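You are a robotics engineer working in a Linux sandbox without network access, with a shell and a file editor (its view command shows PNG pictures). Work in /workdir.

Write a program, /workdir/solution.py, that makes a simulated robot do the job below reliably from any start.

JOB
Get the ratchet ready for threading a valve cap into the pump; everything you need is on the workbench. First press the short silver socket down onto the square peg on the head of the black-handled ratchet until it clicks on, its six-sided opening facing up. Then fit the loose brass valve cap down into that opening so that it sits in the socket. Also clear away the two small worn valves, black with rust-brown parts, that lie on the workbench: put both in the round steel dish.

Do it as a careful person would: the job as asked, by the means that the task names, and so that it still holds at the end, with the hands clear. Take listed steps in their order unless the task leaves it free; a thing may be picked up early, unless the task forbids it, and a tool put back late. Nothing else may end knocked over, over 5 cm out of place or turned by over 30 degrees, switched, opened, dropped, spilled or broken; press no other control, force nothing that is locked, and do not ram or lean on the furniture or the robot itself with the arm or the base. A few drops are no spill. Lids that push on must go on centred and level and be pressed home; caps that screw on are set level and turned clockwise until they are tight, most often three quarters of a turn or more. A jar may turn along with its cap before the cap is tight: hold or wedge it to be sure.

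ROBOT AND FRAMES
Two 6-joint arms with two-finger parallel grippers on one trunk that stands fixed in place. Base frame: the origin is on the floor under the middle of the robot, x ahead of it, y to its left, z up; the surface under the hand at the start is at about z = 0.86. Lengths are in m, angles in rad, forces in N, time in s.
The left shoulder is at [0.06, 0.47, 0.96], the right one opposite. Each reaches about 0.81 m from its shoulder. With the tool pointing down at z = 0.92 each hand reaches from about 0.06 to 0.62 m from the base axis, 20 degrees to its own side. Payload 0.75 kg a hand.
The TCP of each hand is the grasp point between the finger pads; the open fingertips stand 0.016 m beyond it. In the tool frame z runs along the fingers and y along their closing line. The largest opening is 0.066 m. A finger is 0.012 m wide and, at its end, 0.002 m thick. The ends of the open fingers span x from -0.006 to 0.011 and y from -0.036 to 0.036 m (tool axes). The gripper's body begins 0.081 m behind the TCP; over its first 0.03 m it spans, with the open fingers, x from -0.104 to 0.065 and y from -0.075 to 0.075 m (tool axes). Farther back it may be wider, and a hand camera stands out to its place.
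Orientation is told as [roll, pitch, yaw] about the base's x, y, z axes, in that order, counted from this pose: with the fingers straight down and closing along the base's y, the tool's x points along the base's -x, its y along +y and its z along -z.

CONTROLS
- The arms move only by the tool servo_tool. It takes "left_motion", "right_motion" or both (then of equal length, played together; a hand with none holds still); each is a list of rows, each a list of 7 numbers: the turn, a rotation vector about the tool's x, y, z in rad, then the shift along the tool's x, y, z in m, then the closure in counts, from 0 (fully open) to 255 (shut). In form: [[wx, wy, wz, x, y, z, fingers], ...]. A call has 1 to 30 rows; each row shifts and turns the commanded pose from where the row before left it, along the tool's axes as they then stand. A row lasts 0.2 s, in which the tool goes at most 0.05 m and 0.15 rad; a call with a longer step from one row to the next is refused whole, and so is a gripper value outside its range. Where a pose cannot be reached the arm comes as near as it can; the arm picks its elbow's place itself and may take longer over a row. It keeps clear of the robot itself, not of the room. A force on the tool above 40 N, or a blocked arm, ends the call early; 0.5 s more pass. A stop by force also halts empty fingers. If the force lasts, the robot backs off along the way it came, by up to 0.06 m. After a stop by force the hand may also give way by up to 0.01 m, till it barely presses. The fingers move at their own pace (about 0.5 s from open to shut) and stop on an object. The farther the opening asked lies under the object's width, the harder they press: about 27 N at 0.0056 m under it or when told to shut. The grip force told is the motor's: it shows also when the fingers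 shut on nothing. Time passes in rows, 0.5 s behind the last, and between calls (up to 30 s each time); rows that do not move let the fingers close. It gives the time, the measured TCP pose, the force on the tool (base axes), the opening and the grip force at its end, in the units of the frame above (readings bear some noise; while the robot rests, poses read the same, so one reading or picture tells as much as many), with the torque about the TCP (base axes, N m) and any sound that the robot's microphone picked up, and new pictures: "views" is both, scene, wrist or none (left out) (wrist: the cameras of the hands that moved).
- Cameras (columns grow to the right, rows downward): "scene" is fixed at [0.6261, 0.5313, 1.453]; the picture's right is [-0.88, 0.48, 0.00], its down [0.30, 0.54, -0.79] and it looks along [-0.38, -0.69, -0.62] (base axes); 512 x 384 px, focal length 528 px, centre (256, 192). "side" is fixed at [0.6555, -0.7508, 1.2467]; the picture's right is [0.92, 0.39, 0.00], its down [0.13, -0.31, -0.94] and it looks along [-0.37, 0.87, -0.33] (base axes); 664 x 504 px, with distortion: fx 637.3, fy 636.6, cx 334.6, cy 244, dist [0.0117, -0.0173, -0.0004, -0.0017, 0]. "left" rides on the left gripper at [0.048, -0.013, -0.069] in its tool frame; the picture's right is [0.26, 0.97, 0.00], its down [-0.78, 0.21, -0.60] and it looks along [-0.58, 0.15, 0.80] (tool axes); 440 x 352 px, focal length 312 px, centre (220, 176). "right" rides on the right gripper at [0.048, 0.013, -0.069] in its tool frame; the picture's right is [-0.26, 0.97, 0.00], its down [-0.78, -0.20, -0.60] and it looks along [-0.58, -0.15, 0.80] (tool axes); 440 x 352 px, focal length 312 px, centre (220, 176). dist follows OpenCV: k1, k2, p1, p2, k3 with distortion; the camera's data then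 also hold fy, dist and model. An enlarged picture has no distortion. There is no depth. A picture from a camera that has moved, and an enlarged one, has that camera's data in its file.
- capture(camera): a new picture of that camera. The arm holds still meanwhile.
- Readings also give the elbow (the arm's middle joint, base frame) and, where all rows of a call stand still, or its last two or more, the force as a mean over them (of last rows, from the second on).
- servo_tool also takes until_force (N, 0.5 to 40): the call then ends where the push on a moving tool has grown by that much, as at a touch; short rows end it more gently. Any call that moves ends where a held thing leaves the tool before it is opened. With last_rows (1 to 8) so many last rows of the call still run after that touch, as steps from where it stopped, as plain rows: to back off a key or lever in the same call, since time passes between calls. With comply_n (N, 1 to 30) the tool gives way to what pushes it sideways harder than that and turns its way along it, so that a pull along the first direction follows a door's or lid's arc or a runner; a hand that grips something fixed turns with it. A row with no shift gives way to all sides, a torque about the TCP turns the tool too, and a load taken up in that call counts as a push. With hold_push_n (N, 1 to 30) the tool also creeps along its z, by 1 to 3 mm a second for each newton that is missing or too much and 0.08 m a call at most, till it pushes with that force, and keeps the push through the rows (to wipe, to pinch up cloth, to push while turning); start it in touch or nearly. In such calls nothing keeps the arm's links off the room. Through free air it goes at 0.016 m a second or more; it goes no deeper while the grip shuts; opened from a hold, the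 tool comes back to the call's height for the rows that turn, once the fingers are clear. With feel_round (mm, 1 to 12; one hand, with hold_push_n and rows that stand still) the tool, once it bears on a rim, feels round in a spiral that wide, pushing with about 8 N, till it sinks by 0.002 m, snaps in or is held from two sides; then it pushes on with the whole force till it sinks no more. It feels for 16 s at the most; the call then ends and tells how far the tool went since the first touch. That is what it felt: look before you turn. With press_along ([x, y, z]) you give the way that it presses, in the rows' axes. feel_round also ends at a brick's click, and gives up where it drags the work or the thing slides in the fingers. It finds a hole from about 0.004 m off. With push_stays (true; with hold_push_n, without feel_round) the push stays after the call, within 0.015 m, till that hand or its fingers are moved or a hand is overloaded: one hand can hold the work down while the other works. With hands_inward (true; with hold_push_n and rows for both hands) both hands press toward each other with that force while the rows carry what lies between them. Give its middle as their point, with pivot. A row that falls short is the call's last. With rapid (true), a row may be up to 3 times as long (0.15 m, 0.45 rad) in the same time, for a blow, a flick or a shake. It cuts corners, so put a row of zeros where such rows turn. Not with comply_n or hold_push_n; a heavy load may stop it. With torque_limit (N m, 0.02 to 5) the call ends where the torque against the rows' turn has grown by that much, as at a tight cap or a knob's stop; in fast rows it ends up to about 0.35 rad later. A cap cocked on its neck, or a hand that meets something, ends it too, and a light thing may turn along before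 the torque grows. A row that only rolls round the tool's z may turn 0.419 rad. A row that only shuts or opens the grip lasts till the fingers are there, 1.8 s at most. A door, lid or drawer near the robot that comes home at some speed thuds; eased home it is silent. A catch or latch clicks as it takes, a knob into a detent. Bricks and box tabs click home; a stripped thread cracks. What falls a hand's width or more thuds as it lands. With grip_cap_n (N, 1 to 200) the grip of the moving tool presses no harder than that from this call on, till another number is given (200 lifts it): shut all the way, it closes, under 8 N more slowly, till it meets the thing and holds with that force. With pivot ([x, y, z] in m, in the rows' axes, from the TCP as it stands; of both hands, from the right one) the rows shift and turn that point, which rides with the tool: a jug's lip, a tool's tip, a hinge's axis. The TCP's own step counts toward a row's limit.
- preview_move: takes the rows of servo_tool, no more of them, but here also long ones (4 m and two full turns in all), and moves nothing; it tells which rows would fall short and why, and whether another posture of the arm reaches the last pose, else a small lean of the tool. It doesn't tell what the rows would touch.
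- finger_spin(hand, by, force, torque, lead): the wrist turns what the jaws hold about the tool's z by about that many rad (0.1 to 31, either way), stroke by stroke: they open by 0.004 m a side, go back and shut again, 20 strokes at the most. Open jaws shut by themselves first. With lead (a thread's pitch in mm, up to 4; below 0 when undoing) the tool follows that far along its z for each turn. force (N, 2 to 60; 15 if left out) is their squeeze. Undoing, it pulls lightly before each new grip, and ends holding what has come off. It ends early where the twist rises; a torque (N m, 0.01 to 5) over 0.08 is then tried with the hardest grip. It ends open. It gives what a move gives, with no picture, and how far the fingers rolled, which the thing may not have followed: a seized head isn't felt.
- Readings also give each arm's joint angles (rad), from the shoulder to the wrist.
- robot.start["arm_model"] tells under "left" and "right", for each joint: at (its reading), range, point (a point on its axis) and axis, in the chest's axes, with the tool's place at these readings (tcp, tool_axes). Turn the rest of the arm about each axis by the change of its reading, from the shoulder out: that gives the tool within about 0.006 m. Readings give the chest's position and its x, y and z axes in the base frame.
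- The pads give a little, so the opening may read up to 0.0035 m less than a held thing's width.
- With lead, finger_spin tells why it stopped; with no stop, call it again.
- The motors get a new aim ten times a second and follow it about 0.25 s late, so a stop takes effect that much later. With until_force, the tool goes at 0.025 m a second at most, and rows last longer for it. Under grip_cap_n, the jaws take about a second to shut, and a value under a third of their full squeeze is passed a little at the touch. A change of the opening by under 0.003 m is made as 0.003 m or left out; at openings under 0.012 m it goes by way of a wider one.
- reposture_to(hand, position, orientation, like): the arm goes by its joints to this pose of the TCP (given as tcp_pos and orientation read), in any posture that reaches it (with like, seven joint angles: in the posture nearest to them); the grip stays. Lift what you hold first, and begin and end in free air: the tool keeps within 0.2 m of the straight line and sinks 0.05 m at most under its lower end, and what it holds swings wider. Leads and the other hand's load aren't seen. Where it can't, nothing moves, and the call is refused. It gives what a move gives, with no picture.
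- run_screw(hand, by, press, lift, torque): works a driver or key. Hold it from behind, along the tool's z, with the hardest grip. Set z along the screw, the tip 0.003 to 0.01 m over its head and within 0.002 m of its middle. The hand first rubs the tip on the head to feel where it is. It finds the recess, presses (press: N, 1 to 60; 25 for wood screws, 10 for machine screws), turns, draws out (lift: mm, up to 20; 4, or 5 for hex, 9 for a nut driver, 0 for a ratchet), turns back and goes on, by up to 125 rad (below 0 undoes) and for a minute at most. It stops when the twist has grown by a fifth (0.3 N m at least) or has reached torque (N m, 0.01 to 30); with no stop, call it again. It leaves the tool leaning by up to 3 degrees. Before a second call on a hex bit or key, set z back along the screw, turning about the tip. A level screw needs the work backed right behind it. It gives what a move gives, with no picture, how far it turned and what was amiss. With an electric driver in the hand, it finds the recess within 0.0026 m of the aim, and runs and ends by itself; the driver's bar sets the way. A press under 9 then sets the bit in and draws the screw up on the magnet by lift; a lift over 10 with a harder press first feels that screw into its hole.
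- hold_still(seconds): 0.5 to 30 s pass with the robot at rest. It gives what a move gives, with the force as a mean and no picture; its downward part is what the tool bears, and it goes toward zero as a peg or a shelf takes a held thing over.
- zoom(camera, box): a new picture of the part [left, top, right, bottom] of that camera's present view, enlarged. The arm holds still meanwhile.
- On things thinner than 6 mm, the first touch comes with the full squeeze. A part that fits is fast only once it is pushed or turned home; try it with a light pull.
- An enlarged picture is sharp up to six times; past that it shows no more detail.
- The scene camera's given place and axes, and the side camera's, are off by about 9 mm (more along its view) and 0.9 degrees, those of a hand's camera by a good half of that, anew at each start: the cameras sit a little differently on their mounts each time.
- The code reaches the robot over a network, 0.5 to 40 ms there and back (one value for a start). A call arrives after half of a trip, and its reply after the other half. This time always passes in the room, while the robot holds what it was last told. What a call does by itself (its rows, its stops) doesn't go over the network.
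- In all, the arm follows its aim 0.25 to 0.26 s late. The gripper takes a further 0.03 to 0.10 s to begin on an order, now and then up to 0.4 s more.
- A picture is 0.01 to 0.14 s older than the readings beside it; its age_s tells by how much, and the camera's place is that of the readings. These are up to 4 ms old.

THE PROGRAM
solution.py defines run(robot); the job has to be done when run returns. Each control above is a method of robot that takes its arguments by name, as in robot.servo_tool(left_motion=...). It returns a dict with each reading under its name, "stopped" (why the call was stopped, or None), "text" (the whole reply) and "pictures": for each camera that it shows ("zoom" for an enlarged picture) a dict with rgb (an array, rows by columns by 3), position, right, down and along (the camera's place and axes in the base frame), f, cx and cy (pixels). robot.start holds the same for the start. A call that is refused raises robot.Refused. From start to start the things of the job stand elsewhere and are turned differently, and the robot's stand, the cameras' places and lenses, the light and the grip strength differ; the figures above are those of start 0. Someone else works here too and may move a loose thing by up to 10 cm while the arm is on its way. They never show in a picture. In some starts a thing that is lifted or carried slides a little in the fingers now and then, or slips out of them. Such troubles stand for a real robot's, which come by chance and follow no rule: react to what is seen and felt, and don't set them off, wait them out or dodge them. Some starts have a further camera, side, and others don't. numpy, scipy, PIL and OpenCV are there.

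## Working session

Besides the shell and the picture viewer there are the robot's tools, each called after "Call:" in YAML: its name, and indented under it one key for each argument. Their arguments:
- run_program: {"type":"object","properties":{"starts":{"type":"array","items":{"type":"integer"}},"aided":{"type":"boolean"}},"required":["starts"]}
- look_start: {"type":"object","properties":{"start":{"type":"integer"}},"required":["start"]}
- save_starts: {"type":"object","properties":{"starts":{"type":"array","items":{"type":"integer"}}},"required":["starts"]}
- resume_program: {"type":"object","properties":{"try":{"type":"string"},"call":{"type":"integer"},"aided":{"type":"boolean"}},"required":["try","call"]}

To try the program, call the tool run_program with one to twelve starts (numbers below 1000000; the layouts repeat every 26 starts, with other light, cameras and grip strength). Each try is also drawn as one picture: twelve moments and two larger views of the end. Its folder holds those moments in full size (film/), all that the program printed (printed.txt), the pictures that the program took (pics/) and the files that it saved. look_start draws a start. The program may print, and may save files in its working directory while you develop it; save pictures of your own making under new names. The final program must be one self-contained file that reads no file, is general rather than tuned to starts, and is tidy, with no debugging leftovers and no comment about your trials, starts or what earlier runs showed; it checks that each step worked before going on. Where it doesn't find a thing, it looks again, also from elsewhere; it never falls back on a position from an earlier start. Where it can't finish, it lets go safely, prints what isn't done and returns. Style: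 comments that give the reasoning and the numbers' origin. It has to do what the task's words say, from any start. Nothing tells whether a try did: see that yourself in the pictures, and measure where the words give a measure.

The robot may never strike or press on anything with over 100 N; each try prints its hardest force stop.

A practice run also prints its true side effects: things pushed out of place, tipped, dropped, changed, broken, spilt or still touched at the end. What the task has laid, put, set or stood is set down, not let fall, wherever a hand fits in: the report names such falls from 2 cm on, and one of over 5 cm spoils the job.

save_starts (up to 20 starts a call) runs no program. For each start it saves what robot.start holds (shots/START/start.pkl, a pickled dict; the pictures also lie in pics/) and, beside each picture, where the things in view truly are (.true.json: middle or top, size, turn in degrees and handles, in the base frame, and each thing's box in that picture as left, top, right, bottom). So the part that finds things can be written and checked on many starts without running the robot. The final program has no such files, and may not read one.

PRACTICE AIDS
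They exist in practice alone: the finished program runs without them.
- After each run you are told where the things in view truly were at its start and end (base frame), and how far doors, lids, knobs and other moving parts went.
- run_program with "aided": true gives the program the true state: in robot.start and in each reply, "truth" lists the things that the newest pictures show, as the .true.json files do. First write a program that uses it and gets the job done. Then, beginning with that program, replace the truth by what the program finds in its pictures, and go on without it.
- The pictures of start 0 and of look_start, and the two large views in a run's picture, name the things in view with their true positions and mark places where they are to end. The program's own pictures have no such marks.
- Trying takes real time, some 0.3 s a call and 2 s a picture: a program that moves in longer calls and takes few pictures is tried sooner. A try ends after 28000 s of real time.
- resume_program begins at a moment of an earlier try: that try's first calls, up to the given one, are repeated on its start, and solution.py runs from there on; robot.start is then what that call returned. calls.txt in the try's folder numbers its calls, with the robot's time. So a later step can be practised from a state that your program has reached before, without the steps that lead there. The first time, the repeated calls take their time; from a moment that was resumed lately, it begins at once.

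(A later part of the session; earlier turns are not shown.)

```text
truly, at the start (base frame, m): ratchet wrench drive middle [0.31, -0.008, 0.887], turned to -0.0 degrees (shut 0.0, open 360.0); brass valve cap middle [0.401, 0.074, 0.873], turned 63.0 degrees; wrench socket middle [0.46, 0.225, 0.876], turned -172.0 degrees; worn valve middle [0.343, -0.071, 0.869], turned 104.0 degrees; steel parts dish middle [0.436, -0.203, 0.881], turned -138.0 degrees; worn valve middle [0.39, 0.117, 0.869], turned -7.0 degrees; ratchet wrench reversing dial middle [0.31, -0.008, 0.863], turned to -0.0 degrees (shut 0.0, open 40.0); ratchet wrench middle [0.31, 0.103, 0.874], turned -90.0 degrees; coupler sleeve middle [0.568, 0.168, 1.209], slid to -0.0 (shut 0.0, open 0.005); wheel middle [0.543, -0.134, 0.962], turned to -0.0 degrees (shut 0.0, open 360.0); flat screwdriver middle [0.502, 0.417, 0.87], turned 1.0 degrees; off button middle [0.566, -0.162, 1.194], slid to -0.0 (shut 0.0, open 0.004); on button middle [0.566, -0.162, 1.214], slid to -0.0 (shut 0.0, open 0.004); pressure knob middle [0.639, 0.168, 1.279], turned to 0.0 degrees (shut 0.0, open 330.0); torque setting grip middle [0.399, 0.509, 0.874], turned to 0.0 degrees (shut 0.0, open 300.0); relief valve middle [0.63, 0.011, 1.144], turned 0.0 degrees
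truly, at the end (base frame, m): ratchet wrench drive middle [0.313, -0.01, 0.887], turned to 2.8 degrees (shut 0.0, open 360.0); brass valve cap middle [0.312, -0.011, 0.91], turned -23.0 degrees; wrench socket middle [0.313, -0.01, 0.898], turned -79.0 degrees; worn valve middle [0.443, -0.185, 0.883], turned 105.0 degrees; steel parts dish middle [0.435, -0.204, 0.881], turned -136.0 degrees; worn valve middle [0.427, -0.239, 0.883], turned -128.0 degrees; ratchet wrench middle [0.311, 0.101, 0.874], turned -89.0 degrees; off button middle [0.566, -0.162, 1.194], slid to -0.0 (shut 0.0, open 0.004); coupler sleeve middle [0.568, 0.168, 1.209], slid to -0.0 (shut 0.0, open 0.005); on button middle [0.566, -0.162, 1.214], slid to -0.0 (shut 0.0, open 0.004); flat screwdriver middle [0.502, 0.417, 0.87], turned 1.0 degrees; wheel middle [0.543, -0.134, 0.962], turned to -0.0 degrees (shut 0.0, open 360.0); torque setting grip middle [0.399, 0.509, 0.874], turned to 0.0 degrees (shut 0.0, open 300.0); warning tag middle [0.639, -0.306, 1.099], turned to -0.0 degrees (shut 0.0, open 80.0); ratchet wrench reversing dial middle [0.313, -0.01, 0.863], turned to 0.1 degrees (shut 0.0, open 40.0); long-nose pliers middle [0.403, 0.587, 0.866], turned 8.0 degrees
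truly, parts that move: ratchet wrench drive turns from 0 (shut) to 360 (open) degrees: -0 at the start, -0 to 4.4 on the way, 2.8 at the end; ratchet wrench reversing dial turns from 0 (shut) to 40 (open) degrees: -0 at the start, -0 to 0.2 on the way, 0.1 at the end; coupler sleeve slides from 0 (shut) to 5 (open) mm: -0 at the start, -0 to -0 on the way, -0 at the end; wheel turns from 0 (shut) to 360 (open) degrees: -0 at the start, -0 to -0 on the way, -0 at the end; off button slides from 0 (shut) to 4 (open) mm: -0 at the start, -0 to -0 on the way, -0 at the end; on button slides from 0 (shut) to 4 (open) mm: -0 at the start, -0 to -0 on the way, -0 at the end; pressure knob turns from 0 (shut) to 330 (open) degrees: 0 at the start, 0 to 0 on the way, 0 at the end; torque setting grip turns from 0 (shut) to 300 (open) degrees: 0 at the start, 0 to 0 on the way, 0 at the end
Looking again: stopped in row 12 (left hand): the held thing left the tool; the commanded pose is now the measured one.
Looking again: the cap is not where it was.
Done: the socket has clicked on, the cap sits in it, and both valves are in the dish.

start 211: the program ran to its end; ended at 361 s after 331 calls; force stops 0; side effects: none; picture: runs/073_start211/film.png
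truly, at the start (base frame, m): ratchet wrench drive middle [0.31, -0.008, 0.887], turned to -0.0 degrees (shut 0.0, open 360.0); brass valve cap middle [0.47, -0.029, 0.873], turned 65.0 degrees; wrench socket middle [0.437, 0.114, 0.876], turned 17.0 degrees; worn valve middle [0.365, 0.052, 0.869], turned -133.0 degrees; steel parts dish middle [0.397, -0.202, 0.881], turned 42.0 degrees; worn valve middle [0.413, -0.02, 0.869], turned 11.0 degrees; ratchet wrench middle [0.31, 0.103, 0.874], turned -90.0 degrees; wheel middle [0.543, -0.134, 0.962], turned to -0.0 degrees (shut 0.0, open 360.0); ratchet wrench reversing dial middle [0.31, -0.008, 0.863], turned to -0.0 degrees (shut 0.0, open 40.0); on button middle [0.566, -0.162, 1.214], slid to -0.0 (shut 0.0, open 0.004); coupler sleeve middle [0.568, 0.168, 1.209], slid to -0.0 (shut 0.0, open 0.005); warning tag middle [0.639, -0.306, 1.099], turned to -0.0 degrees (shut 0.0, open 80.0); flat screwdriver middle [0.502, 0.417, 0.87], turned 1.0 degrees; brass blanking plug middle [0.635, 0.033, 1.208], turned 0.0 degrees; pressure knob middle [0.639, 0.168, 1.279], turned to 0.0 degrees (shut 0.0, open 330.0); torque setting grip middle [0.399, 0.509, 0.874], turned to 0.0 degrees (shut 0.0, open 300.0)
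truly, at the end (base frame, m): ratchet wrench drive middle [0.313, -0.011, 0.887], turned to -0.1 degrees (shut 0.0, open 360.0); brass valve cap middle [0.312, -0.012, 0.91], turned 36.0 degrees; wrench socket middle [0.313, -0.011, 0.898], turned -84.0 degrees; worn valve middle [0.405, -0.177, 0.883], turned -166.0 degrees; steel parts dish middle [0.397, -0.202, 0.881], turned 42.0 degrees; worn valve middle [0.385, -0.219, 0.883], turned 8.0 degrees; ratchet wrench middle [0.311, 0.1, 0.874], turned -89.0 degrees; coupler sleeve middle [0.568, 0.168, 1.209], slid to -0.0 (shut 0.0, open 0.005); on button middle [0.566, -0.162, 1.214], slid to -0.0 (shut 0.0, open 0.004); flat screwdriver middle [0.502, 0.417, 0.87], turned 1.0 degrees; wheel middle [0.543, -0.134, 0.962], turned to -0.0 degrees (shut 0.0, open 360.0); torque setting grip middle [0.399, 0.509, 0.874], turned to 0.0 degrees (shut 0.0, open 300.0); warning tag middle [0.639, -0.306, 1.099], turned to -0.0 degrees (shut 0.0, open 80.0); ratchet wrench reversing dial middle [0.313, -0.011, 0.863], turned to 0.2 degrees (shut 0.0, open 40.0); long-nose pliers middle [0.403, 0.587, 0.866], turned 8.0 degrees; pressure knob middle [0.639, 0.168, 1.279], turned to 0.0 degrees (shut 0.0, open 330.0)
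truly, parts that move: ratchet wrench drive turns from 0 (shut) to 360 (open) degrees: -0 at the start, -0.1 to -0 on the way, -0.1 at the end; wheel turns from 0 (shut) to 360 (open) degrees: -0 at the start, -0 to -0 on the way, -0 at the end; ratchet wrench reversing dial turns from 0 (shut) to 40 (open) degrees: -0 at the start, -0 to 0.2 on the way, 0.2 at the end; on button slides from 0 (shut) to 4 (open) mm: -0 at the start, -0 to -0 on the way, -0 at the end; coupler sleeve slides from 0 (shut) to 5 (open) mm: -0 at the start, -0 to -0 on the way, -0 at the end; warning tag turns from 0 (shut) to 80 (open) degrees: -0 at the start, -0 to -0 on the way, -0 at the end; pressure knob turns from 0 (shut) to 330 (open) degrees: 0 at the start, 0 to 0 on the way, 0 at the end; torque setting grip turns from 0 (shut) to 300 (open) degrees: 0 at the start, 0 to 0 on the way, 0 at the end
Looking again: the socket is not where it was.
Done: the socket has clicked on, the cap sits in it, and both valves are in the dish.
```

View /workdir/runs/073_start210/film.png

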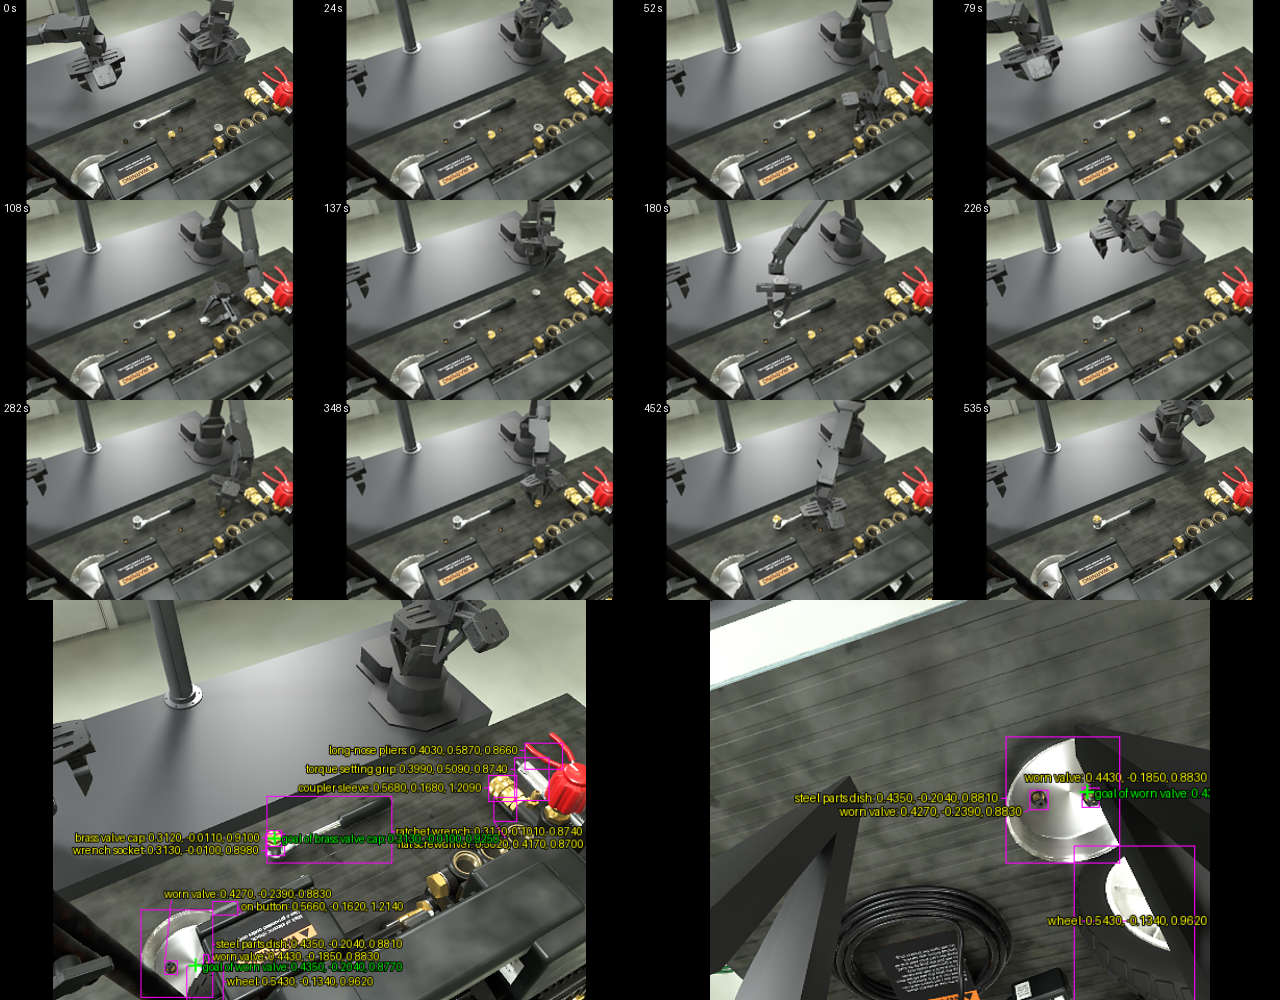

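```bash
cd /workdir && cp solution.py old/final_073.py && mkdir -p old/v073 && cp p?_*.py old/v073/ && ls runs/073_start210 runs/073_start210/film | head -40; grep -n -i 'left the tool\|thud\|snap' runs/073_start210/calls.txt | head
```

```text
runs/073_start210:
calls.txt
film
film.png
pics
printed.txt
solution.py

runs/073_start210/film:
00_0s.png
01_24s.png
02_52s.png
03_79s.png
04_108s.png
05_137s.png
06_180s.png
07_226s.png
08_282s.png
09_348s.png
10_452s.png
11_535s.png
```

Call:
run_program:
  starts: [212,213,214,215,216,217,218,219,220,221,222,223]

```text
start 212: the program ran to its end; ended at 259 s after 256 calls; force stops 0; side effects: none; picture: runs/074_start212/film.png
truly, at the start (base frame, m): ratchet wrench drive middle [0.36, 0.042, 0.887], turned to -0.0 degrees (shut 0.0, open 360.0); brass valve cap middle [0.508, 0.103, 0.873], turned 84.0 degrees; wrench socket middle [0.472, 0.291, 0.876], turned 92.0 degrees; worn valve middle [0.525, -0.084, 0.869], turned -170.0 degrees; steel parts dish middle [0.417, -0.189, 0.881], turned -3.0 degrees; worn valve middle [0.39, -0.034, 0.869], turned -31.0 degrees; ratchet wrench middle [0.36, 0.153, 0.874], turned -90.0 degrees; ratchet wrench reversing dial middle [0.36, 0.042, 0.863], turned to -0.0 degrees (shut 0.0, open 40.0); coupler sleeve middle [0.618, 0.218, 1.209], slid to -0.0 (shut 0.0, open 0.005); wheel middle [0.593, -0.084, 0.962], turned to -0.0 degrees (shut 0.0, open 360.0); flat screwdriver middle [0.552, 0.467, 0.87], turned 1.0 degrees; off button middle [0.616, -0.112, 1.194], slid to -0.0 (shut 0.0, open 0.004); on button middle [0.616, -0.112, 1.214], slid to -0.0 (shut 0.0, open 0.004); relief valve middle [0.68, 0.061, 1.144], turned 0.0 degrees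; brass blanking plug middle [0.685, 0.083, 1.208], turned 0.0 degrees; pressure knob middle [0.689, 0.218, 1.279], turned to 0.0 degrees (shut 0.0, open 330.0)
truly, at the end (base frame, m): ratchet wrench drive middle [0.362, 0.041, 0.887], turned to -0.1 degrees (shut 0.0, open 360.0); brass valve cap middle [0.362, 0.04, 0.909], turned 36.0 degrees; wrench socket middle [0.362, 0.041, 0.898], turned 96.0 degrees; worn valve middle [0.445, -0.217, 0.883], turned 163.0 degrees; steel parts dish middle [0.417, -0.189, 0.881], turned -3.0 degrees; worn valve middle [0.431, -0.168, 0.883], turned -19.0 degrees; ratchet wrench middle [0.361, 0.152, 0.874], turned -90.0 degrees; coupler sleeve middle [0.618, 0.218, 1.209], slid to -0.0 (shut 0.0, open 0.005); ratchet wrench reversing dial middle [0.362, 0.041, 0.863], turned to 0.2 degrees (shut 0.0, open 40.0); flat screwdriver middle [0.552, 0.467, 0.87], turned 1.0 degrees; off button middle [0.616, -0.112, 1.194], slid to -0.0 (shut 0.0, open 0.004); on button middle [0.616, -0.112, 1.214], slid to -0.0 (shut 0.0, open 0.004); torque setting grip middle [0.449, 0.559, 0.874], turned to 0.0 degrees (shut 0.0, open 300.0); wheel middle [0.593, -0.084, 0.962], turned to -0.0 degrees (shut 0.0, open 360.0); warning tag middle [0.689, -0.256, 1.099], turned to -0.0 degrees (shut 0.0, open 80.0)
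truly, parts that move: ratchet wrench drive turns from 0 (shut) to 360 (open) degrees: -0 at the start, -0.1 to -0 on the way, -0.1 at the end; ratchet wrench reversing dial turns from 0 (shut) to 40 (open) degrees: -0 at the start, -0 to 0.2 on the way, 0.2 at the end; coupler sleeve slides from 0 (shut) to 5 (open) mm: -0 at the start, -0 to -0 on the way, -0 at the end; wheel turns from 0 (shut) to 360 (open) degrees: -0 at the start, -0 to -0 on the way, -0 at the end; off button slides from 0 (shut) to 4 (open) mm: -0 at the start, -0 to -0 on the way, -0 at the end; on button slides from 0 (shut) to 4 (open) mm: -0 at the start, -0 to -0 on the way, -0 at the end; pressure knob turns from 0 (shut) to 330 (open) degrees: 0 at the start, 0 to 0 on the way, 0 at the end; torque setting grip turns from 0 (shut) to 300 (open) degrees: 0 at the start, 0 to 0 on the way, 0 at the end
Done: the socket has clicked on, the cap sits in it, and both valves are in the dish.

start 213: the program ran to its end; ended at 282 s after 261 calls; force stops 0; side effects: none; picture: runs/074_start213/film.png
truly, at the start (base frame, m): ratchet wrench drive middle [0.31, -0.008, 0.887], turned to -0.0 degrees (shut 0.0, open 360.0); brass valve cap middle [0.398, 0.214, 0.873], turned -8.0 degrees; wrench socket middle [0.457, 0.096, 0.876], turned -2.0 degrees; worn valve middle [0.384, -0.057, 0.869], turned 123.0 degrees; steel parts dish middle [0.375, -0.185, 0.881], turned 159.0 degrees; worn valve middle [0.465, 0.005, 0.869], turned 157.0 degrees; ratchet wrench middle [0.31, 0.103, 0.874], turned -90.0 degrees; wheel middle [0.543, -0.134, 0.962], turned to -0.0 degrees (shut 0.0, open 360.0); off button middle [0.566, -0.162, 1.194], slid to -0.0 (shut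 0.0, open 0.004); coupler sleeve middle [0.568, 0.168, 1.209], slid to -0.0 (shut 0.0, open 0.005); on button middle [0.566, -0.162, 1.214], slid to -0.0 (shut 0.0, open 0.004); relief valve middle [0.63, 0.011, 1.144], turned 0.0 degrees; brass blanking plug middle [0.635, 0.033, 1.208], turned 0.0 degrees; pressure knob middle [0.639, 0.168, 1.279], turned to 0.0 degrees (shut 0.0, open 330.0); warning tag middle [0.639, -0.305, 1.099], turned to -0.0 degrees (shut 0.0, open 80.0); flat screwdriver middle [0.502, 0.418, 0.87], turned 1.0 degrees
truly, at the end (base frame, m): ratchet wrench drive middle [0.313, -0.009, 0.887], turned to -0.1 degrees (shut 0.0, open 360.0); brass valve cap middle [0.313, -0.009, 0.909], turned -55.0 degrees; wrench socket middle [0.313, -0.009, 0.898], turned 6.0 degrees; worn valve middle [0.362, -0.205, 0.883], turned 121.0 degrees; steel parts dish middle [0.375, -0.185, 0.881], turned 159.0 degrees; worn valve middle [0.39, -0.158, 0.883], turned 166.0 degrees; ratchet wrench middle [0.311, 0.102, 0.874], turned -89.0 degrees; coupler sleeve middle [0.568, 0.168, 1.209], slid to -0.0 (shut 0.0, open 0.005); off button middle [0.566, -0.162, 1.194], slid to -0.0 (shut 0.0, open 0.004); on button middle [0.566, -0.162, 1.214], slid to -0.0 (shut 0.0, open 0.004); flat screwdriver middle [0.502, 0.418, 0.87], turned 1.0 degrees; wheel middle [0.543, -0.134, 0.962], turned to -0.0 degrees (shut 0.0, open 360.0); torque setting grip middle [0.398, 0.509, 0.874], turned to 0.0 degrees (shut 0.0, open 300.0); warning tag middle [0.639, -0.305, 1.099], turned to -0.0 degrees (shut 0.0, open 80.0); long-nose pliers middle [0.403, 0.587, 0.866], turned 8.0 degrees; pressure knob middle [0.639, 0.168, 1.279], turned to 0.0 degrees (shut 0.0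, open 330.0)
truly, parts that move: ratchet wrench drive turns from 0 (shut) to 360 (open) degrees: -0 at the start, -0.1 to -0 on the way, -0.1 at the end; wheel turns from 0 (shut) to 360 (open) degrees: -0 at the start, -0 to -0 on the way, -0 at the end; off button slides from 0 (shut) to 4 (open) mm: -0 at the start, -0 to -0 on the way, -0 at the end; coupler sleeve slides from 0 (shut) to 5 (open) mm: -0 at the start, -0 to -0 on the way, -0 at the end; on button slides from 0 (shut) to 4 (open) mm: -0 at the start, -0 to -0 on the way, -0 at the end; pressure knob turns from 0 (shut) to 330 (open) degrees: 0 at the start, 0 to 0 on the way, 0 at the end; warning tag turns from 0 (shut) to 80 (open) degrees: -0 at the start, -0 to -0 on the way, -0 at the end; torque setting grip turns from 0 (shut) to 300 (open) degrees: 0 at the start, 0 to 0 on the way, 0 at the end
Done: the socket has clicked on, the cap sits in it, and both valves are in the dish.

start 214: the program ran to its end; ended at 301 s after 291 calls; force stops 0; side effects: none; picture: runs/074_start214/film.png
truly, at the start (base frame, m): ratchet wrench drive middle [0.31, -0.008, 0.887], turned to -0.0 degrees (shut 0.0, open 360.0); brass valve cap middle [0.462, 0.072, 0.873], turned -1.0 degrees; wrench socket middle [0.372, 0.15, 0.876], turned -34.0 degrees; worn valve middle [0.297, -0.097, 0.869], turned 167.0 degrees; steel parts dish middle [0.326, -0.227, 0.881], turned 146.0 degrees; worn valve middle [0.46, 0.137, 0.869], turned -102.0 degrees; ratchet wrench middle [0.31, 0.103, 0.874], turned -90.0 degrees; ratchet wrench reversing dial middle [0.31, -0.008, 0.863], turned to -0.0 degrees (shut 0.0, open 40.0); on button middle [0.566, -0.162, 1.214], slid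 to -0.0 (shut 0.0, open 0.004); wheel middle [0.543, -0.134, 0.962], turned to -0.0 degrees (shut 0.0, open 360.0); coupler sleeve middle [0.568, 0.168, 1.209], slid to -0.0 (shut 0.0, open 0.005); relief valve middle [0.63, 0.011, 1.144], turned 0.0 degrees; brass blanking plug middle [0.635, 0.033, 1.208], turned 0.0 degrees; warning tag middle [0.639, -0.306, 1.099], turned to -0.0 degrees (shut 0.0, open 80.0); pressure knob middle [0.639, 0.168, 1.279], turned to 0.0 degrees (shut 0.0, open 330.0); flat screwdriver middle [0.502, 0.417, 0.87], turned 1.0 degrees
truly, at the end (base frame, m): ratchet wrench drive middle [0.315, -0.011, 0.887], turned to 1.3 degrees (shut 0.0, open 360.0); brass valve cap middle [0.315, -0.013, 0.91], turned -24.0 degrees; wrench socket middle [0.315, -0.011, 0.898], turned 98.0 degrees; worn valve middle [0.341, -0.206, 0.883], turned 173.0 degrees; steel parts dish middle [0.326, -0.227, 0.881], turned 146.0 degrees; worn valve middle [0.318, -0.246, 0.883], turned 173.0 degrees; ratchet wrench middle [0.312, 0.1, 0.874], turned -88.0 degrees; coupler sleeve middle [0.568, 0.168, 1.209], slid to -0.0 (shut 0.0, open 0.005); on button middle [0.566, -0.162, 1.214], slid to -0.0 (shut 0.0, open 0.004); wheel middle [0.543, -0.134, 0.962], turned to -0.0 degrees (shut 0.0, open 360.0); warning tag middle [0.639, -0.306, 1.099], turned to -0.0 degrees (shut 0.0, open 80.0); ratchet wrench reversing dial middle [0.315, -0.011, 0.863], turned to -0.0 degrees (shut 0.0, open 40.0); pressure knob middle [0.639, 0.168, 1.279], turned to 0.0 degrees (shut 0.0, open 330.0)
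truly, parts that move: ratchet wrench drive turns from 0 (shut) to 360 (open) degrees: -0 at the start, -0.1 to 1.3 on the way, 1.3 at the end; ratchet wrench reversing dial turns from 0 (shut) to 40 (open) degrees: -0 at the start, -0 to -0 on the way, -0 at the end; on button slides from 0 (shut) to 4 (open) mm: -0 at the start, -0 to -0 on the way, -0 at the end; wheel turns from 0 (shut) to 360 (open) degrees: -0 at the start, -0 to -0 on the way, -0 at the end; coupler sleeve slides from 0 (shut) to 5 (open) mm: -0 at the start, -0 to -0 on the way, -0 at the end; warning tag turns from 0 (shut) to 80 (open) degrees: -0 at the start, -0 to -0 on the way, -0 at the end; pressure knob turns from 0 (shut) to 330 (open) degrees: 0 at the start, 0 to 0 on the way, 0 at the end; torque setting grip turns from 0 (shut) to 300 (open) degrees: 0 at the start, 0 to 0 on the way, 0 at the end
Done: the socket has clicked on, the cap sits in it, and both valves are in the dish.

start 215: the program ran to its end; ended at 315 s after 291 calls; force stops 0; side effects: none; picture: runs/074_start215/film.png
truly, at the start (base frame, m): ratchet wrench drive middle [0.31, -0.008, 0.887], turned to -0.0 degrees (shut 0.0, open 360.0); brass valve cap middle [0.442, -0.011, 0.873], turned 18.0 degrees; wrench socket middle [0.424, 0.301, 0.876], turned -117.0 degrees; worn valve middle [0.366, 0.063, 0.869], turned -3.0 degrees; steel parts dish middle [0.303, -0.279, 0.881], turned -155.0 degrees; worn valve middle [0.442, -0.085, 0.869], turned 3.0 degrees; ratchet wrench middle [0.31, 0.103, 0.874], turned -90.0 degrees; ratchet wrench reversing dial middle [0.31, -0.008, 0.863], turned to -0.0 degrees (shut 0.0, open 40.0); coupler sleeve middle [0.568, 0.168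, 1.209], slid to -0.0 (shut 0.0, open 0.005); wheel middle [0.543, -0.134, 0.962], turned to -0.0 degrees (shut 0.0, open 360.0); off button middle [0.566, -0.162, 1.194], slid to -0.0 (shut 0.0, open 0.004); on button middle [0.566, -0.162, 1.214], slid to -0.0 (shut 0.0, open 0.004); flat screwdriver middle [0.502, 0.417, 0.87], turned 1.0 degrees; pressure knob middle [0.639, 0.168, 1.279], turned to 0.0 degrees (shut 0.0, open 330.0); torque setting grip middle [0.399, 0.509, 0.874], turned to 0.0 degrees (shut 0.0, open 300.0); warning tag middle [0.639, -0.306, 1.099], turned to -0.0 degrees (shut 0.0, open 80.0)
truly, at the end (base frame, m): ratchet wrench drive middle [0.313, -0.009, 0.887], turned to 1.8 degrees (shut 0.0, open 360.0); brass valve cap middle [0.313, -0.011, 0.91], turned -25.0 degrees; wrench socket middle [0.313, -0.009, 0.898], turned -83.0 degrees; worn valve middle [0.313, -0.256, 0.883], turned -35.0 degrees; steel parts dish middle [0.303, -0.279, 0.881], turned -155.0 degrees; worn valve middle [0.292, -0.293, 0.883], turned -3.0 degrees; ratchet wrench middle [0.311, 0.102, 0.874], turned -89.0 degrees; off button middle [0.566, -0.162, 1.194], slid to -0.0 (shut 0.0, open 0.004); on button middle [0.566, -0.162, 1.214], slid to -0.0 (shut 0.0, open 0.004); coupler sleeve middle [0.568, 0.168, 1.209], slid to -0.0 (shut 0.0, open 0.005); flat screwdriver middle [0.502, 0.417, 0.87], turned 1.0 degrees; wheel middle [0.543, -0.134, 0.962], turned to -0.0 degrees (shut 0.0, open 360.0); warning tag middle [0.639, -0.306, 1.099], turned to -0.0 degrees (shut 0.0, open 80.0); torque setting grip middle [0.399, 0.509, 0.874], turned to 0.0 degrees (shut 0.0, open 300.0); ratchet wrench reversing dial middle [0.313, -0.009, 0.863], turned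 to 0.1 degrees (shut 0.0, open 40.0); long-nose pliers middle [0.403, 0.587, 0.866], turned 8.0 degrees
truly, parts that move: ratchet wrench drive turns from 0 (shut) to 360 (open) degrees: -0 at the start, -0.1 to 1.8 on the way, 1.8 at the end; ratchet wrench reversing dial turns from 0 (shut) to 40 (open) degrees: -0 at the start, -0 to 0.1 on the way, 0.1 at the end; coupler sleeve slides from 0 (shut) to 5 (open) mm: -0 at the start, -0 to -0 on the way, -0 at the end; wheel turns from 0 (shut) to 360 (open) degrees: -0 at the start, -0 to -0 on the way, -0 at the end; off button slides from 0 (shut) to 4 (open) mm: -0 at the start, -0 to -0 on the way, -0 at the end; on button slides from 0 (shut) to 4 (open) mm: -0 at the start, -0 to -0 on the way, -0 at the end; pressure knob turns from 0 (shut) to 330 (open) degrees: 0 at the start, 0 to 0 on the way, 0 at the end; torque setting grip turns from 0 (shut) to 300 (open) degrees: 0 at the start, 0 to 0 on the way, 0 at the end
Looking again: the socket is not where it was.
Done: the socket has clicked on, the cap sits in it, and both valves are in the dish.

start 216: the program ran to its end; ended at 267 s after 257 calls; force stops 0; side effects: none; picture: runs/074_start216/film.png
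truly, at the start (base frame, m): ratchet wrench drive middle [0.31, -0.008, 0.887], turned to -0.0 degrees (shut 0.0, open 360.0); brass valve cap middle [0.36, 0.13, 0.873], turned -162.0 degrees; wrench socket middle [0.278, 0.268, 0.876], turned -75.0 degrees; worn valve middle [0.472, -0.135, 0.869], turned 100.0 degrees; steel parts dish middle [0.417, -0.263, 0.881], turned 164.0 degrees; worn valve middle [0.324, -0.05, 0.869], turned 168.0 degrees; ratchet wrench middle [0.31, 0.103, 0.874], turned -90.0 degrees; ratchet wrench reversing dial middle [0.31, -0.008, 0.863], turned to -0.0 degrees (shut 0.0, open 40.0); wheel middle [0.543, -0.134, 0.962], turned to -0.0 degrees (shut 0.0, open 360.0); off button middle [0.566, -0.162, 1.194], slid to -0.0 (shut 0.0, open 0.004); on button middle [0.566, -0.162, 1.214], slid to -0.0 (shut 0.0, open 0.004); relief valve middle [0.63, 0.011, 1.144], turned 0.0 degrees; brass blanking plug middle [0.635, 0.033, 1.208], turned 0.0 degrees; flat screwdriver middle [0.502, 0.418, 0.87], turned 1.0 degrees; pressure knob middle [0.639, 0.168, 1.279], turned to 0.0 degrees (shut 0.0, open 330.0); torque setting grip middle [0.398, 0.509, 0.874], turned to 0.0 degrees (shut 0.0, open 300.0)
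truly, at the end (base frame, m): ratchet wrench drive middle [0.312, -0.008, 0.887], turned to 0.7 degrees (shut 0.0, open 360.0); brass valve cap middle [0.31, -0.009, 0.91], turned -84.0 degrees; wrench socket middle [0.312, -0.008, 0.898], turned -84.0 degrees; worn valve middle [0.395, -0.264, 0.883], turned 102.0 degrees; steel parts dish middle [0.417, -0.263, 0.881], turned 165.0 degrees; worn valve middle [0.442, -0.264, 0.883], turned 110.0 degrees; ratchet wrench middle [0.311, 0.103, 0.874], turned -89.0 degrees; off button middle [0.566, -0.162, 1.194], slid to -0.0 (shut 0.0, open 0.004); on button middle [0.566, -0.162, 1.214], slid to -0.0 (shut 0.0, open 0.004); flat screwdriver middle [0.502, 0.418, 0.87], turned 1.0 degrees; wheel middle [0.543, -0.134, 0.962], turned to -0.0 degrees (shut 0.0, open 360.0); torque setting grip middle [0.398, 0.509, 0.874], turned to 0.0 degrees (shut 0.0, open 300.0); warning tag middle [0.639, -0.305, 1.099], turned to -0.0 degrees (shut 0.0, open 80.0); ratchet wrench reversing dial middle [0.312, -0.008, 0.863], turned to 0.0 degrees (shut 0.0, open 40.0); long-nose pliers middle [0.403, 0.587, 0.866], turned 8.0 degrees; pressure knob middle [0.639, 0.168, 1.279], turned to 0.0 degrees (shut 0.0, open 330.0)
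truly, parts that move: ratchet wrench drive turns from 0 (shut) to 360 (open) degrees: -0 at the start, -0.1 to 0.7 on the way, 0.7 at the end; ratchet wrench reversing dial turns from 0 (shut) to 40 (open) degrees: -0 at the start, -0 to -0 on the way, 0 at the end; wheel turns from 0 (shut) to 360 (open) degrees: -0 at the start, -0 to -0 on the way, -0 at the end; off button slides from 0 (shut) to 4 (open) mm: -0 at the start, -0 to -0 on the way, -0 at the end; on button slides from 0 (shut) to 4 (open) mm: -0 at the start, -0 to -0 on the way, -0 at the end; pressure knob turns from 0 (shut) to 330 (open) degrees: 0 at the start, 0 to 0 on the way, 0 at the end; torque setting grip turns from 0 (shut) to 300 (open) degrees: 0 at the start, 0 to 0 on the way, 0 at the end; warning tag turns from 0 (shut) to 80 (open) degrees: -0 at the start, -0 to -0 on the way, -0 at the end
Done: the socket has clicked on, the cap sits in it, and both valves are in the dish.

start 217: the program ran to its end; ended at 304 s after 269 calls; force stops 0; side effects: none; picture: runs/074_start217/film.png
truly, at the start (base frame, m): ratchet wrench drive middle [0.31, -0.008, 0.887], turned to -0.0 degrees (shut 0.0, open 360.0); brass valve cap middle [0.377, 0.239, 0.873], turned 103.0 degrees; wrench socket middle [0.444, 0.261, 0.876], turned -19.0 degrees; worn valve middle [0.351, -0.058, 0.869], turned 100.0 degrees; steel parts dish middle [0.363, -0.315, 0.881], turned 36.0 degrees; worn valve middle [0.352, 0.006, 0.869], turned 0.0 degrees; ratchet wrench reversing dial middle [0.31, -0.008, 0.863], turned to -0.0 degrees (shut 0.0, open 40.0); ratchet wrench middle [0.31, 0.103, 0.874], turned -90.0 degrees; coupler sleeve middle [0.568, 0.168, 1.209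], slid to -0.0 (shut 0.0, open 0.005); flat screwdriver middle [0.502, 0.417, 0.87], turned 1.0 degrees; wheel middle [0.543, -0.134, 0.962], turned to -0.0 degrees (shut 0.0, open 360.0); off button middle [0.566, -0.162, 1.194], slid to -0.0 (shut 0.0, open 0.004); on button middle [0.566, -0.162, 1.214], slid to -0.0 (shut 0.0, open 0.004); torque setting grip middle [0.399, 0.509, 0.874], turned to 0.0 degrees (shut 0.0, open 300.0); pressure knob middle [0.639, 0.168, 1.279], turned to 0.0 degrees (shut 0.0, open 330.0); relief valve middle [0.63, 0.011, 1.144], turned 0.0 degrees
truly, at the end (base frame, m): ratchet wrench drive middle [0.311, -0.008, 0.887], turned to 0.5 degrees (shut 0.0, open 360.0); brass valve cap middle [0.31, -0.01, 0.91], turned 8.0 degrees; wrench socket middle [0.311, -0.008, 0.898], turned 6.0 degrees; worn valve middle [0.394, -0.313, 0.883], turned 63.0 degrees; steel parts dish middle [0.363, -0.315, 0.881], turned 36.0 degrees; worn valve middle [0.344, -0.316, 0.883], turned -180.0 degrees; ratchet wrench middle [0.311, 0.103, 0.874], turned -90.0 degrees; coupler sleeve middle [0.568, 0.168, 1.209], slid to -0.0 (shut 0.0, open 0.005); off button middle [0.566, -0.162, 1.194], slid to -0.0 (shut 0.0, open 0.004); on button middle [0.566, -0.162, 1.214], slid to -0.0 (shut 0.0, open 0.004); flat screwdriver middle [0.502, 0.417, 0.87], turned 1.0 degrees; wheel middle [0.543, -0.134, 0.962], turned to -0.0 degrees (shut 0.0, open 360.0); torque setting grip middle [0.399, 0.509, 0.874], turned to 0.0 degrees (shut 0.0, open 300.0); warning tag middle [0.639, -0.306, 1.099], turned to -0.0 degrees (shut 0.0, open 80.0); ratchet wrench reversing dial middle [0.311, -0.008, 0.863], turned to 0.0 degrees (shut 0.0, open 40.0); long-nose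 pliers middle [0.403, 0.587, 0.866], turned 8.0 degrees
truly, parts that move: ratchet wrench drive turns from 0 (shut) to 360 (open) degrees: -0 at the start, -0.1 to 0.5 on the way, 0.5 at the end; ratchet wrench reversing dial turns from 0 (shut) to 40 (open) degrees: -0 at the start, -0 to -0 on the way, 0 at the end; coupler sleeve slides from 0 (shut) to 5 (open) mm: -0 at the start, -0 to -0 on the way, -0 at the end; wheel turns from 0 (shut) to 360 (open) degrees: -0 at the start, -0 to -0 on the way, -0 at the end; off button slides from 0 (shut) to 4 (open) mm: -0 at the start, -0 to -0 on the way, -0 at the end; on button slides from 0 (shut) to 4 (open) mm: -0 at the start, -0 to -0 on the way, -0 at the end; torque setting grip turns from 0 (shut) to 300 (open) degrees: 0 at the start, 0 to 0 on the way, 0 at the end; pressure knob turns from 0 (shut) to 330 (open) degrees: 0 at the start, 0 to 0 on the way, 0 at the end
Done: the socket has clicked on, the cap sits in it, and both valves are in the dish.

start 218: the program ran to its end; ended at 437 s after 411 calls; force stops 0; side effects: none; picture: runs/074_start218/film.png
truly, at the start (base frame, m): ratchet wrench drive middle [0.36, -0.008, 0.887], turned to -0.0 degrees (shut 0.0, open 360.0); brass valve cap middle [0.462, 0.153, 0.873], turned -117.0 degrees; wrench socket middle [0.465, 0.257, 0.876], turned -17.0 degrees; worn valve middle [0.404, -0.031, 0.869], turned 98.0 degrees; steel parts dish middle [0.349, -0.284, 0.881], turned 73.0 degrees; worn valve middle [0.467, 0.111, 0.869], turned 93.0 degrees; ratchet wrench middle [0.36, 0.103, 0.874], turned -90.0 degrees; wheel middle [0.593, -0.134, 0.962], turned to -0.0 degrees (shut 0.0, open 360.0); off button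 middle [0.616, -0.162, 1.194], slid to -0.0 (shut 0.0, open 0.004); on button middle [0.616, -0.162, 1.214], slid to -0.0 (shut 0.0, open 0.004); coupler sleeve middle [0.618, 0.168, 1.209], slid to -0.0 (shut 0.0, open 0.005); relief valve middle [0.68, 0.011, 1.144], turned 0.0 degrees; brass blanking plug middle [0.685, 0.033, 1.208], turned 0.0 degrees; flat screwdriver middle [0.552, 0.417, 0.87], turned 1.0 degrees
truly, at the end (base frame, m): ratchet wrench drive middle [0.361, -0.009, 0.887], turned to 0.8 degrees (shut 0.0, open 360.0); brass valve cap middle [0.36, -0.011, 0.91], turned 157.0 degrees; wrench socket middle [0.361, -0.009, 0.898], turned -83.0 degrees; worn valve middle [0.362, -0.266, 0.883], turned 37.0 degrees; steel parts dish middle [0.349, -0.284, 0.881], turned 73.0 degrees; worn valve middle [0.34, -0.305, 0.883], turned 83.0 degrees; ratchet wrench middle [0.36, 0.102, 0.874], turned -90.0 degrees; off button middle [0.616, -0.162, 1.194], slid to -0.0 (shut 0.0, open 0.004); coupler sleeve middle [0.618, 0.168, 1.209], slid to -0.0 (shut 0.0, open 0.005); on button middle [0.616, -0.162, 1.214], slid to -0.0 (shut 0.0, open 0.004); wheel middle [0.593, -0.134, 0.962], turned to -0.0 degrees (shut 0.0, open 360.0); warning tag middle [0.689, -0.306, 1.099], turned to -0.0 degrees (shut 0.0, open 80.0)
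truly, parts that move: ratchet wrench drive turns from 0 (shut) to 360 (open) degrees: -0 at the start, -0.1 to 0.8 on the way, 0.8 at the end; wheel turns from 0 (shut) to 360 (open) degrees: -0 at the start, -0 to -0 on the way, -0 at the end; off button slides from 0 (shut) to 4 (open) mm: -0 at the start, -0 to -0 on the way, -0 at the end; on button slides from 0 (shut) to 4 (open) mm: -0 at the start, -0 to -0 on the way, -0 at the end; coupler sleeve slides from 0 (shut) to 5 (open) mm: -0 at the start, -0 to -0 on the way, -0 at the end; warning tag turns from 0 (shut) to 80 (open) degrees: -0 at the start, -0 to -0 on the way, -0 at the end; pressure knob turns from 0 (shut) to 330 (open) degrees: 0 at the start, 0 to 0 on the way, 0 at the end; torque setting grip turns from 0 (shut) to 300 (open) degrees: 0 at the start, 0 to 0 on the way, 0 at the end
Looking again: the cap is not where it was.
Done: the socket has clicked on, the cap sits in it, and both valves are in the dish.

start 219: the program ran to its end; ended at 293 s after 268 calls; force stops 0; side effects: none; picture: runs/074_start219/film.png
truly, at the start (base frame, m): ratchet wrench drive middle [0.31, -0.008, 0.887], turned to -0.0 degrees (shut 0.0, open 360.0); brass valve cap middle [0.376, 0.002, 0.873], turned -141.0 degrees; wrench socket middle [0.36, 0.286, 0.876], turned 55.0 degrees; worn valve middle [0.385, -0.06, 0.869], turned -68.0 degrees; steel parts dish middle [0.363, -0.256, 0.881], turned 23.0 degrees; worn valve middle [0.448, 0.052, 0.869], turned 144.0 degrees; ratchet wrench middle [0.31, 0.103, 0.874], turned -90.0 degrees; coupler sleeve middle [0.568, 0.168, 1.209], slid to -0.0 (shut 0.0, open 0.005); wheel middle [0.543, -0.134, 0.962], turned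 to -0.0 degrees (shut 0.0, open 360.0); on button middle [0.566, -0.162, 1.214], slid to -0.0 (shut 0.0, open 0.004); flat screwdriver middle [0.502, 0.418, 0.87], turned 1.0 degrees; pressure knob middle [0.639, 0.168, 1.279], turned to 0.0 degrees (shut 0.0, open 330.0); torque setting grip middle [0.398, 0.509, 0.874], turned to 0.0 degrees (shut 0.0, open 300.0)
truly, at the end (base frame, m): ratchet wrench drive middle [0.312, -0.009, 0.887], turned to -0.1 degrees (shut 0.0, open 360.0); brass valve cap middle [0.311, -0.007, 0.91], turned -175.0 degrees; wrench socket middle [0.312, -0.009, 0.898], turned 5.0 degrees; worn valve middle [0.373, -0.23, 0.883], turned -68.0 degrees; steel parts dish middle [0.363, -0.256, 0.881], turned 23.0 degrees; worn valve middle [0.388, -0.277, 0.883], turned 86.0 degrees; ratchet wrench middle [0.311, 0.102, 0.874], turned -89.0 degrees; coupler sleeve middle [0.568, 0.168, 1.209], slid to -0.0 (shut 0.0, open 0.005); on button middle [0.566, -0.162, 1.214], slid to -0.0 (shut 0.0, open 0.004); flat screwdriver middle [0.502, 0.418, 0.87], turned 1.0 degrees; wheel middle [0.543, -0.134, 0.962], turned to -0.0 degrees (shut 0.0, open 360.0); torque setting grip middle [0.398, 0.509, 0.874], turned to 0.0 degrees (shut 0.0, open 300.0); long-nose pliers middle [0.403, 0.587, 0.866], turned 8.0 degrees; pressure knob middle [0.639, 0.168, 1.279], turned to 0.0 degrees (shut 0.0, open 330.0)
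truly, parts that move: ratchet wrench drive turns from 0 (shut) to 360 (open) degrees: -0 at the start, -0.1 to -0 on the way, -0.1 at the end; coupler sleeve slides from 0 (shut) to 5 (open) mm: -0 at the start, -0 to -0 on the way, -0 at the end; wheel turns from 0 (shut) to 360 (open) degrees: -0 at the start, -0 to -0 on the way, -0 at the end; on button slides from 0 (shut) to 4 (open) mm: -0 at the start, -0 to -0 on the way, -0 at the end; pressure knob turns from 0 (shut) to 330 (open) degrees: 0 at the start, 0 to 0 on the way, 0 at the end; torque setting grip turns from 0 (shut) to 300 (open) degrees: 0 at the start, 0 to 0 on the way, 0 at the end; pliers handle turns from 0 (shut) to 24 (open) degrees: 16 at the start, 16 to 16 on the way, 16 at the end; ratchet wrench reversing dial turns from 0 (shut) to 40 (open) degrees: -0 at the start, -0 to 0.1 on the way, 0.1 at the end
Done: the socket has clicked on, the cap sits in it, and both valves are in the dish.

start 220: the program ran to its end; ended at 271 s after 257 calls; force stops 0; side effects: none; picture: runs/074_start220/film.png
truly, at the start (base frame, m): ratchet wrench drive middle [0.31, -0.008, 0.887], turned to -0.0 degrees (shut 0.0, open 360.0); brass valve cap middle [0.385, 0.221, 0.873], turned -74.0 degrees; wrench socket middle [0.456, 0.062, 0.876], turned 134.0 degrees; worn valve middle [0.373, -0.088, 0.869], turned -151.0 degrees; steel parts dish middle [0.398, -0.243, 0.881], turned 163.0 degrees; worn valve middle [0.434, -0.048, 0.869], turned -35.0 degrees; ratchet wrench middle [0.31, 0.103, 0.874], turned -90.0 degrees; ratchet wrench reversing dial middle [0.31, -0.008, 0.863], turned to -0.0 degrees (shut 0.0, open 40.0); wheel middle [0.543, -0.134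, 0.962], turned to -0.0 degrees (shut 0.0, open 360.0); off button middle [0.566, -0.162, 1.194], slid to -0.0 (shut 0.0, open 0.004); coupler sleeve middle [0.568, 0.168, 1.209], slid to -0.0 (shut 0.0, open 0.005); on button middle [0.566, -0.162, 1.214], slid to -0.0 (shut 0.0, open 0.004); relief valve middle [0.63, 0.011, 1.144], turned 0.0 degrees; brass blanking plug middle [0.635, 0.033, 1.208], turned 0.0 degrees; flat screwdriver middle [0.502, 0.417, 0.87], turned 1.0 degrees; pressure knob middle [0.639, 0.168, 1.279], turned to 0.0 degrees (shut 0.0, open 330.0)
truly, at the end (base frame, m): ratchet wrench drive middle [0.313, -0.01, 0.887], turned to -0.1 degrees (shut 0.0, open 360.0); brass valve cap middle [0.314, -0.013, 0.91], turned -145.0 degrees; wrench socket middle [0.313, -0.01, 0.898], turned 95.0 degrees; worn valve middle [0.416, -0.223, 0.883], turned -152.0 degrees; steel parts dish middle [0.398, -0.243, 0.881], turned 163.0 degrees; worn valve middle [0.389, -0.264, 0.883], turned -34.0 degrees; ratchet wrench middle [0.311, 0.101, 0.874], turned -89.0 degrees; coupler sleeve middle [0.568, 0.168, 1.209], slid to -0.0 (shut 0.0, open 0.005); off button middle [0.566, -0.162, 1.194], slid to -0.0 (shut 0.0, open 0.004); on button middle [0.566, -0.162, 1.214], slid to -0.0 (shut 0.0, open 0.004); flat screwdriver middle [0.502, 0.417, 0.87], turned 1.0 degrees; torque setting grip middle [0.399, 0.509, 0.874], turned to 0.0 degrees (shut 0.0, open 300.0); wheel middle [0.543, -0.134, 0.962], turned to -0.0 degrees (shut 0.0, open 360.0); warning tag middle [0.639, -0.306, 1.099], turned to -0.0 degrees (shut 0.0, open 80.0); ratchet wrench reversing dial middle [0.313, -0.01, 0.863], turned to 0.2 degrees (shut 0.0, open 40.0); long-nose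 pliers middle [0.403, 0.587, 0.866], turned 8.0 degrees
truly, parts that move: ratchet wrench drive turns from 0 (shut) to 360 (open) degrees: -0 at the start, -0.1 to -0 on the way, -0.1 at the end; ratchet wrench reversing dial turns from 0 (shut) to 40 (open) degrees: -0 at the start, -0 to 0.3 on the way, 0.2 at the end; wheel turns from 0 (shut) to 360 (open) degrees: -0 at the start, -0 to -0 on the way, -0 at the end; off button slides from 0 (shut) to 4 (open) mm: -0 at the start, -0 to -0 on the way, -0 at the end; coupler sleeve slides from 0 (shut) to 5 (open) mm: -0 at the start, -0 to -0 on the way, -0 at the end; on button slides from 0 (shut) to 4 (open) mm: -0 at the start, -0 to -0 on the way, -0 at the end; pressure knob turns from 0 (shut) to 330 (open) degrees: 0 at the start, 0 to 0 on the way, 0 at the end; warning tag turns from 0 (shut) to 80 (open) degrees: -0 at the start, -0 to -0 on the way, -0 at the end
Done: the socket has clicked on, the cap sits in it, and both valves are in the dish.

start 221: the program ran to its end; ended at 295 s after 286 calls; force stops 0; side effects: none; picture: runs/074_start221/film.png
truly, at the start (base frame, m): ratchet wrench drive middle [0.36, -0.008, 0.887], turned to -0.0 degrees (shut 0.0, open 360.0); brass valve cap middle [0.527, 0.161, 0.873], turned -147.0 degrees; wrench socket middle [0.431, 0.244, 0.876], turned 149.0 degrees; worn valve middle [0.363, -0.077, 0.869], turned 117.0 degrees; steel parts dish middle [0.371, -0.21, 0.881], turned 102.0 degrees; worn valve middle [0.457, 0.126, 0.869], turned 106.0 degrees; ratchet wrench middle [0.36, 0.103, 0.874], turned -90.0 degrees; coupler sleeve middle [0.618, 0.168, 1.209], slid to -0.0 (shut 0.0, open 0.005); wheel middle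 [0.593, -0.134, 0.962], turned to -0.0 degrees (shut 0.0, open 360.0); flat screwdriver middle [0.552, 0.417, 0.87], turned 1.0 degrees; torque setting grip middle [0.449, 0.509, 0.874], turned to 0.0 degrees (shut 0.0, open 300.0); pressure knob middle [0.689, 0.168, 1.279], turned to 0.0 degrees (shut 0.0, open 330.0)
truly, at the end (base frame, m): ratchet wrench drive middle [0.361, -0.009, 0.887], turned to -0.1 degrees (shut 0.0, open 360.0); brass valve cap middle [0.359, -0.01, 0.91], turned 148.0 degrees; wrench socket middle [0.361, -0.009, 0.898], turned 96.0 degrees; worn valve middle [0.379, -0.187, 0.883], turned 117.0 degrees; steel parts dish middle [0.371, -0.21, 0.881], turned 102.0 degrees; worn valve middle [0.359, -0.23, 0.883], turned 145.0 degrees; ratchet wrench middle [0.361, 0.102, 0.874], turned -90.0 degrees; flat screwdriver middle [0.552, 0.417, 0.87], turned 1.0 degrees; coupler sleeve middle [0.618, 0.168, 1.209], slid to -0.0 (shut 0.0, open 0.005); torque setting grip middle [0.449, 0.509, 0.874], turned to 0.0 degrees (shut 0.0, open 300.0); wheel middle [0.593, -0.134, 0.962], turned to -0.0 degrees (shut 0.0, open 360.0); ratchet wrench reversing dial middle [0.361, -0.009, 0.863], turned to 0.1 degrees (shut 0.0, open 40.0)
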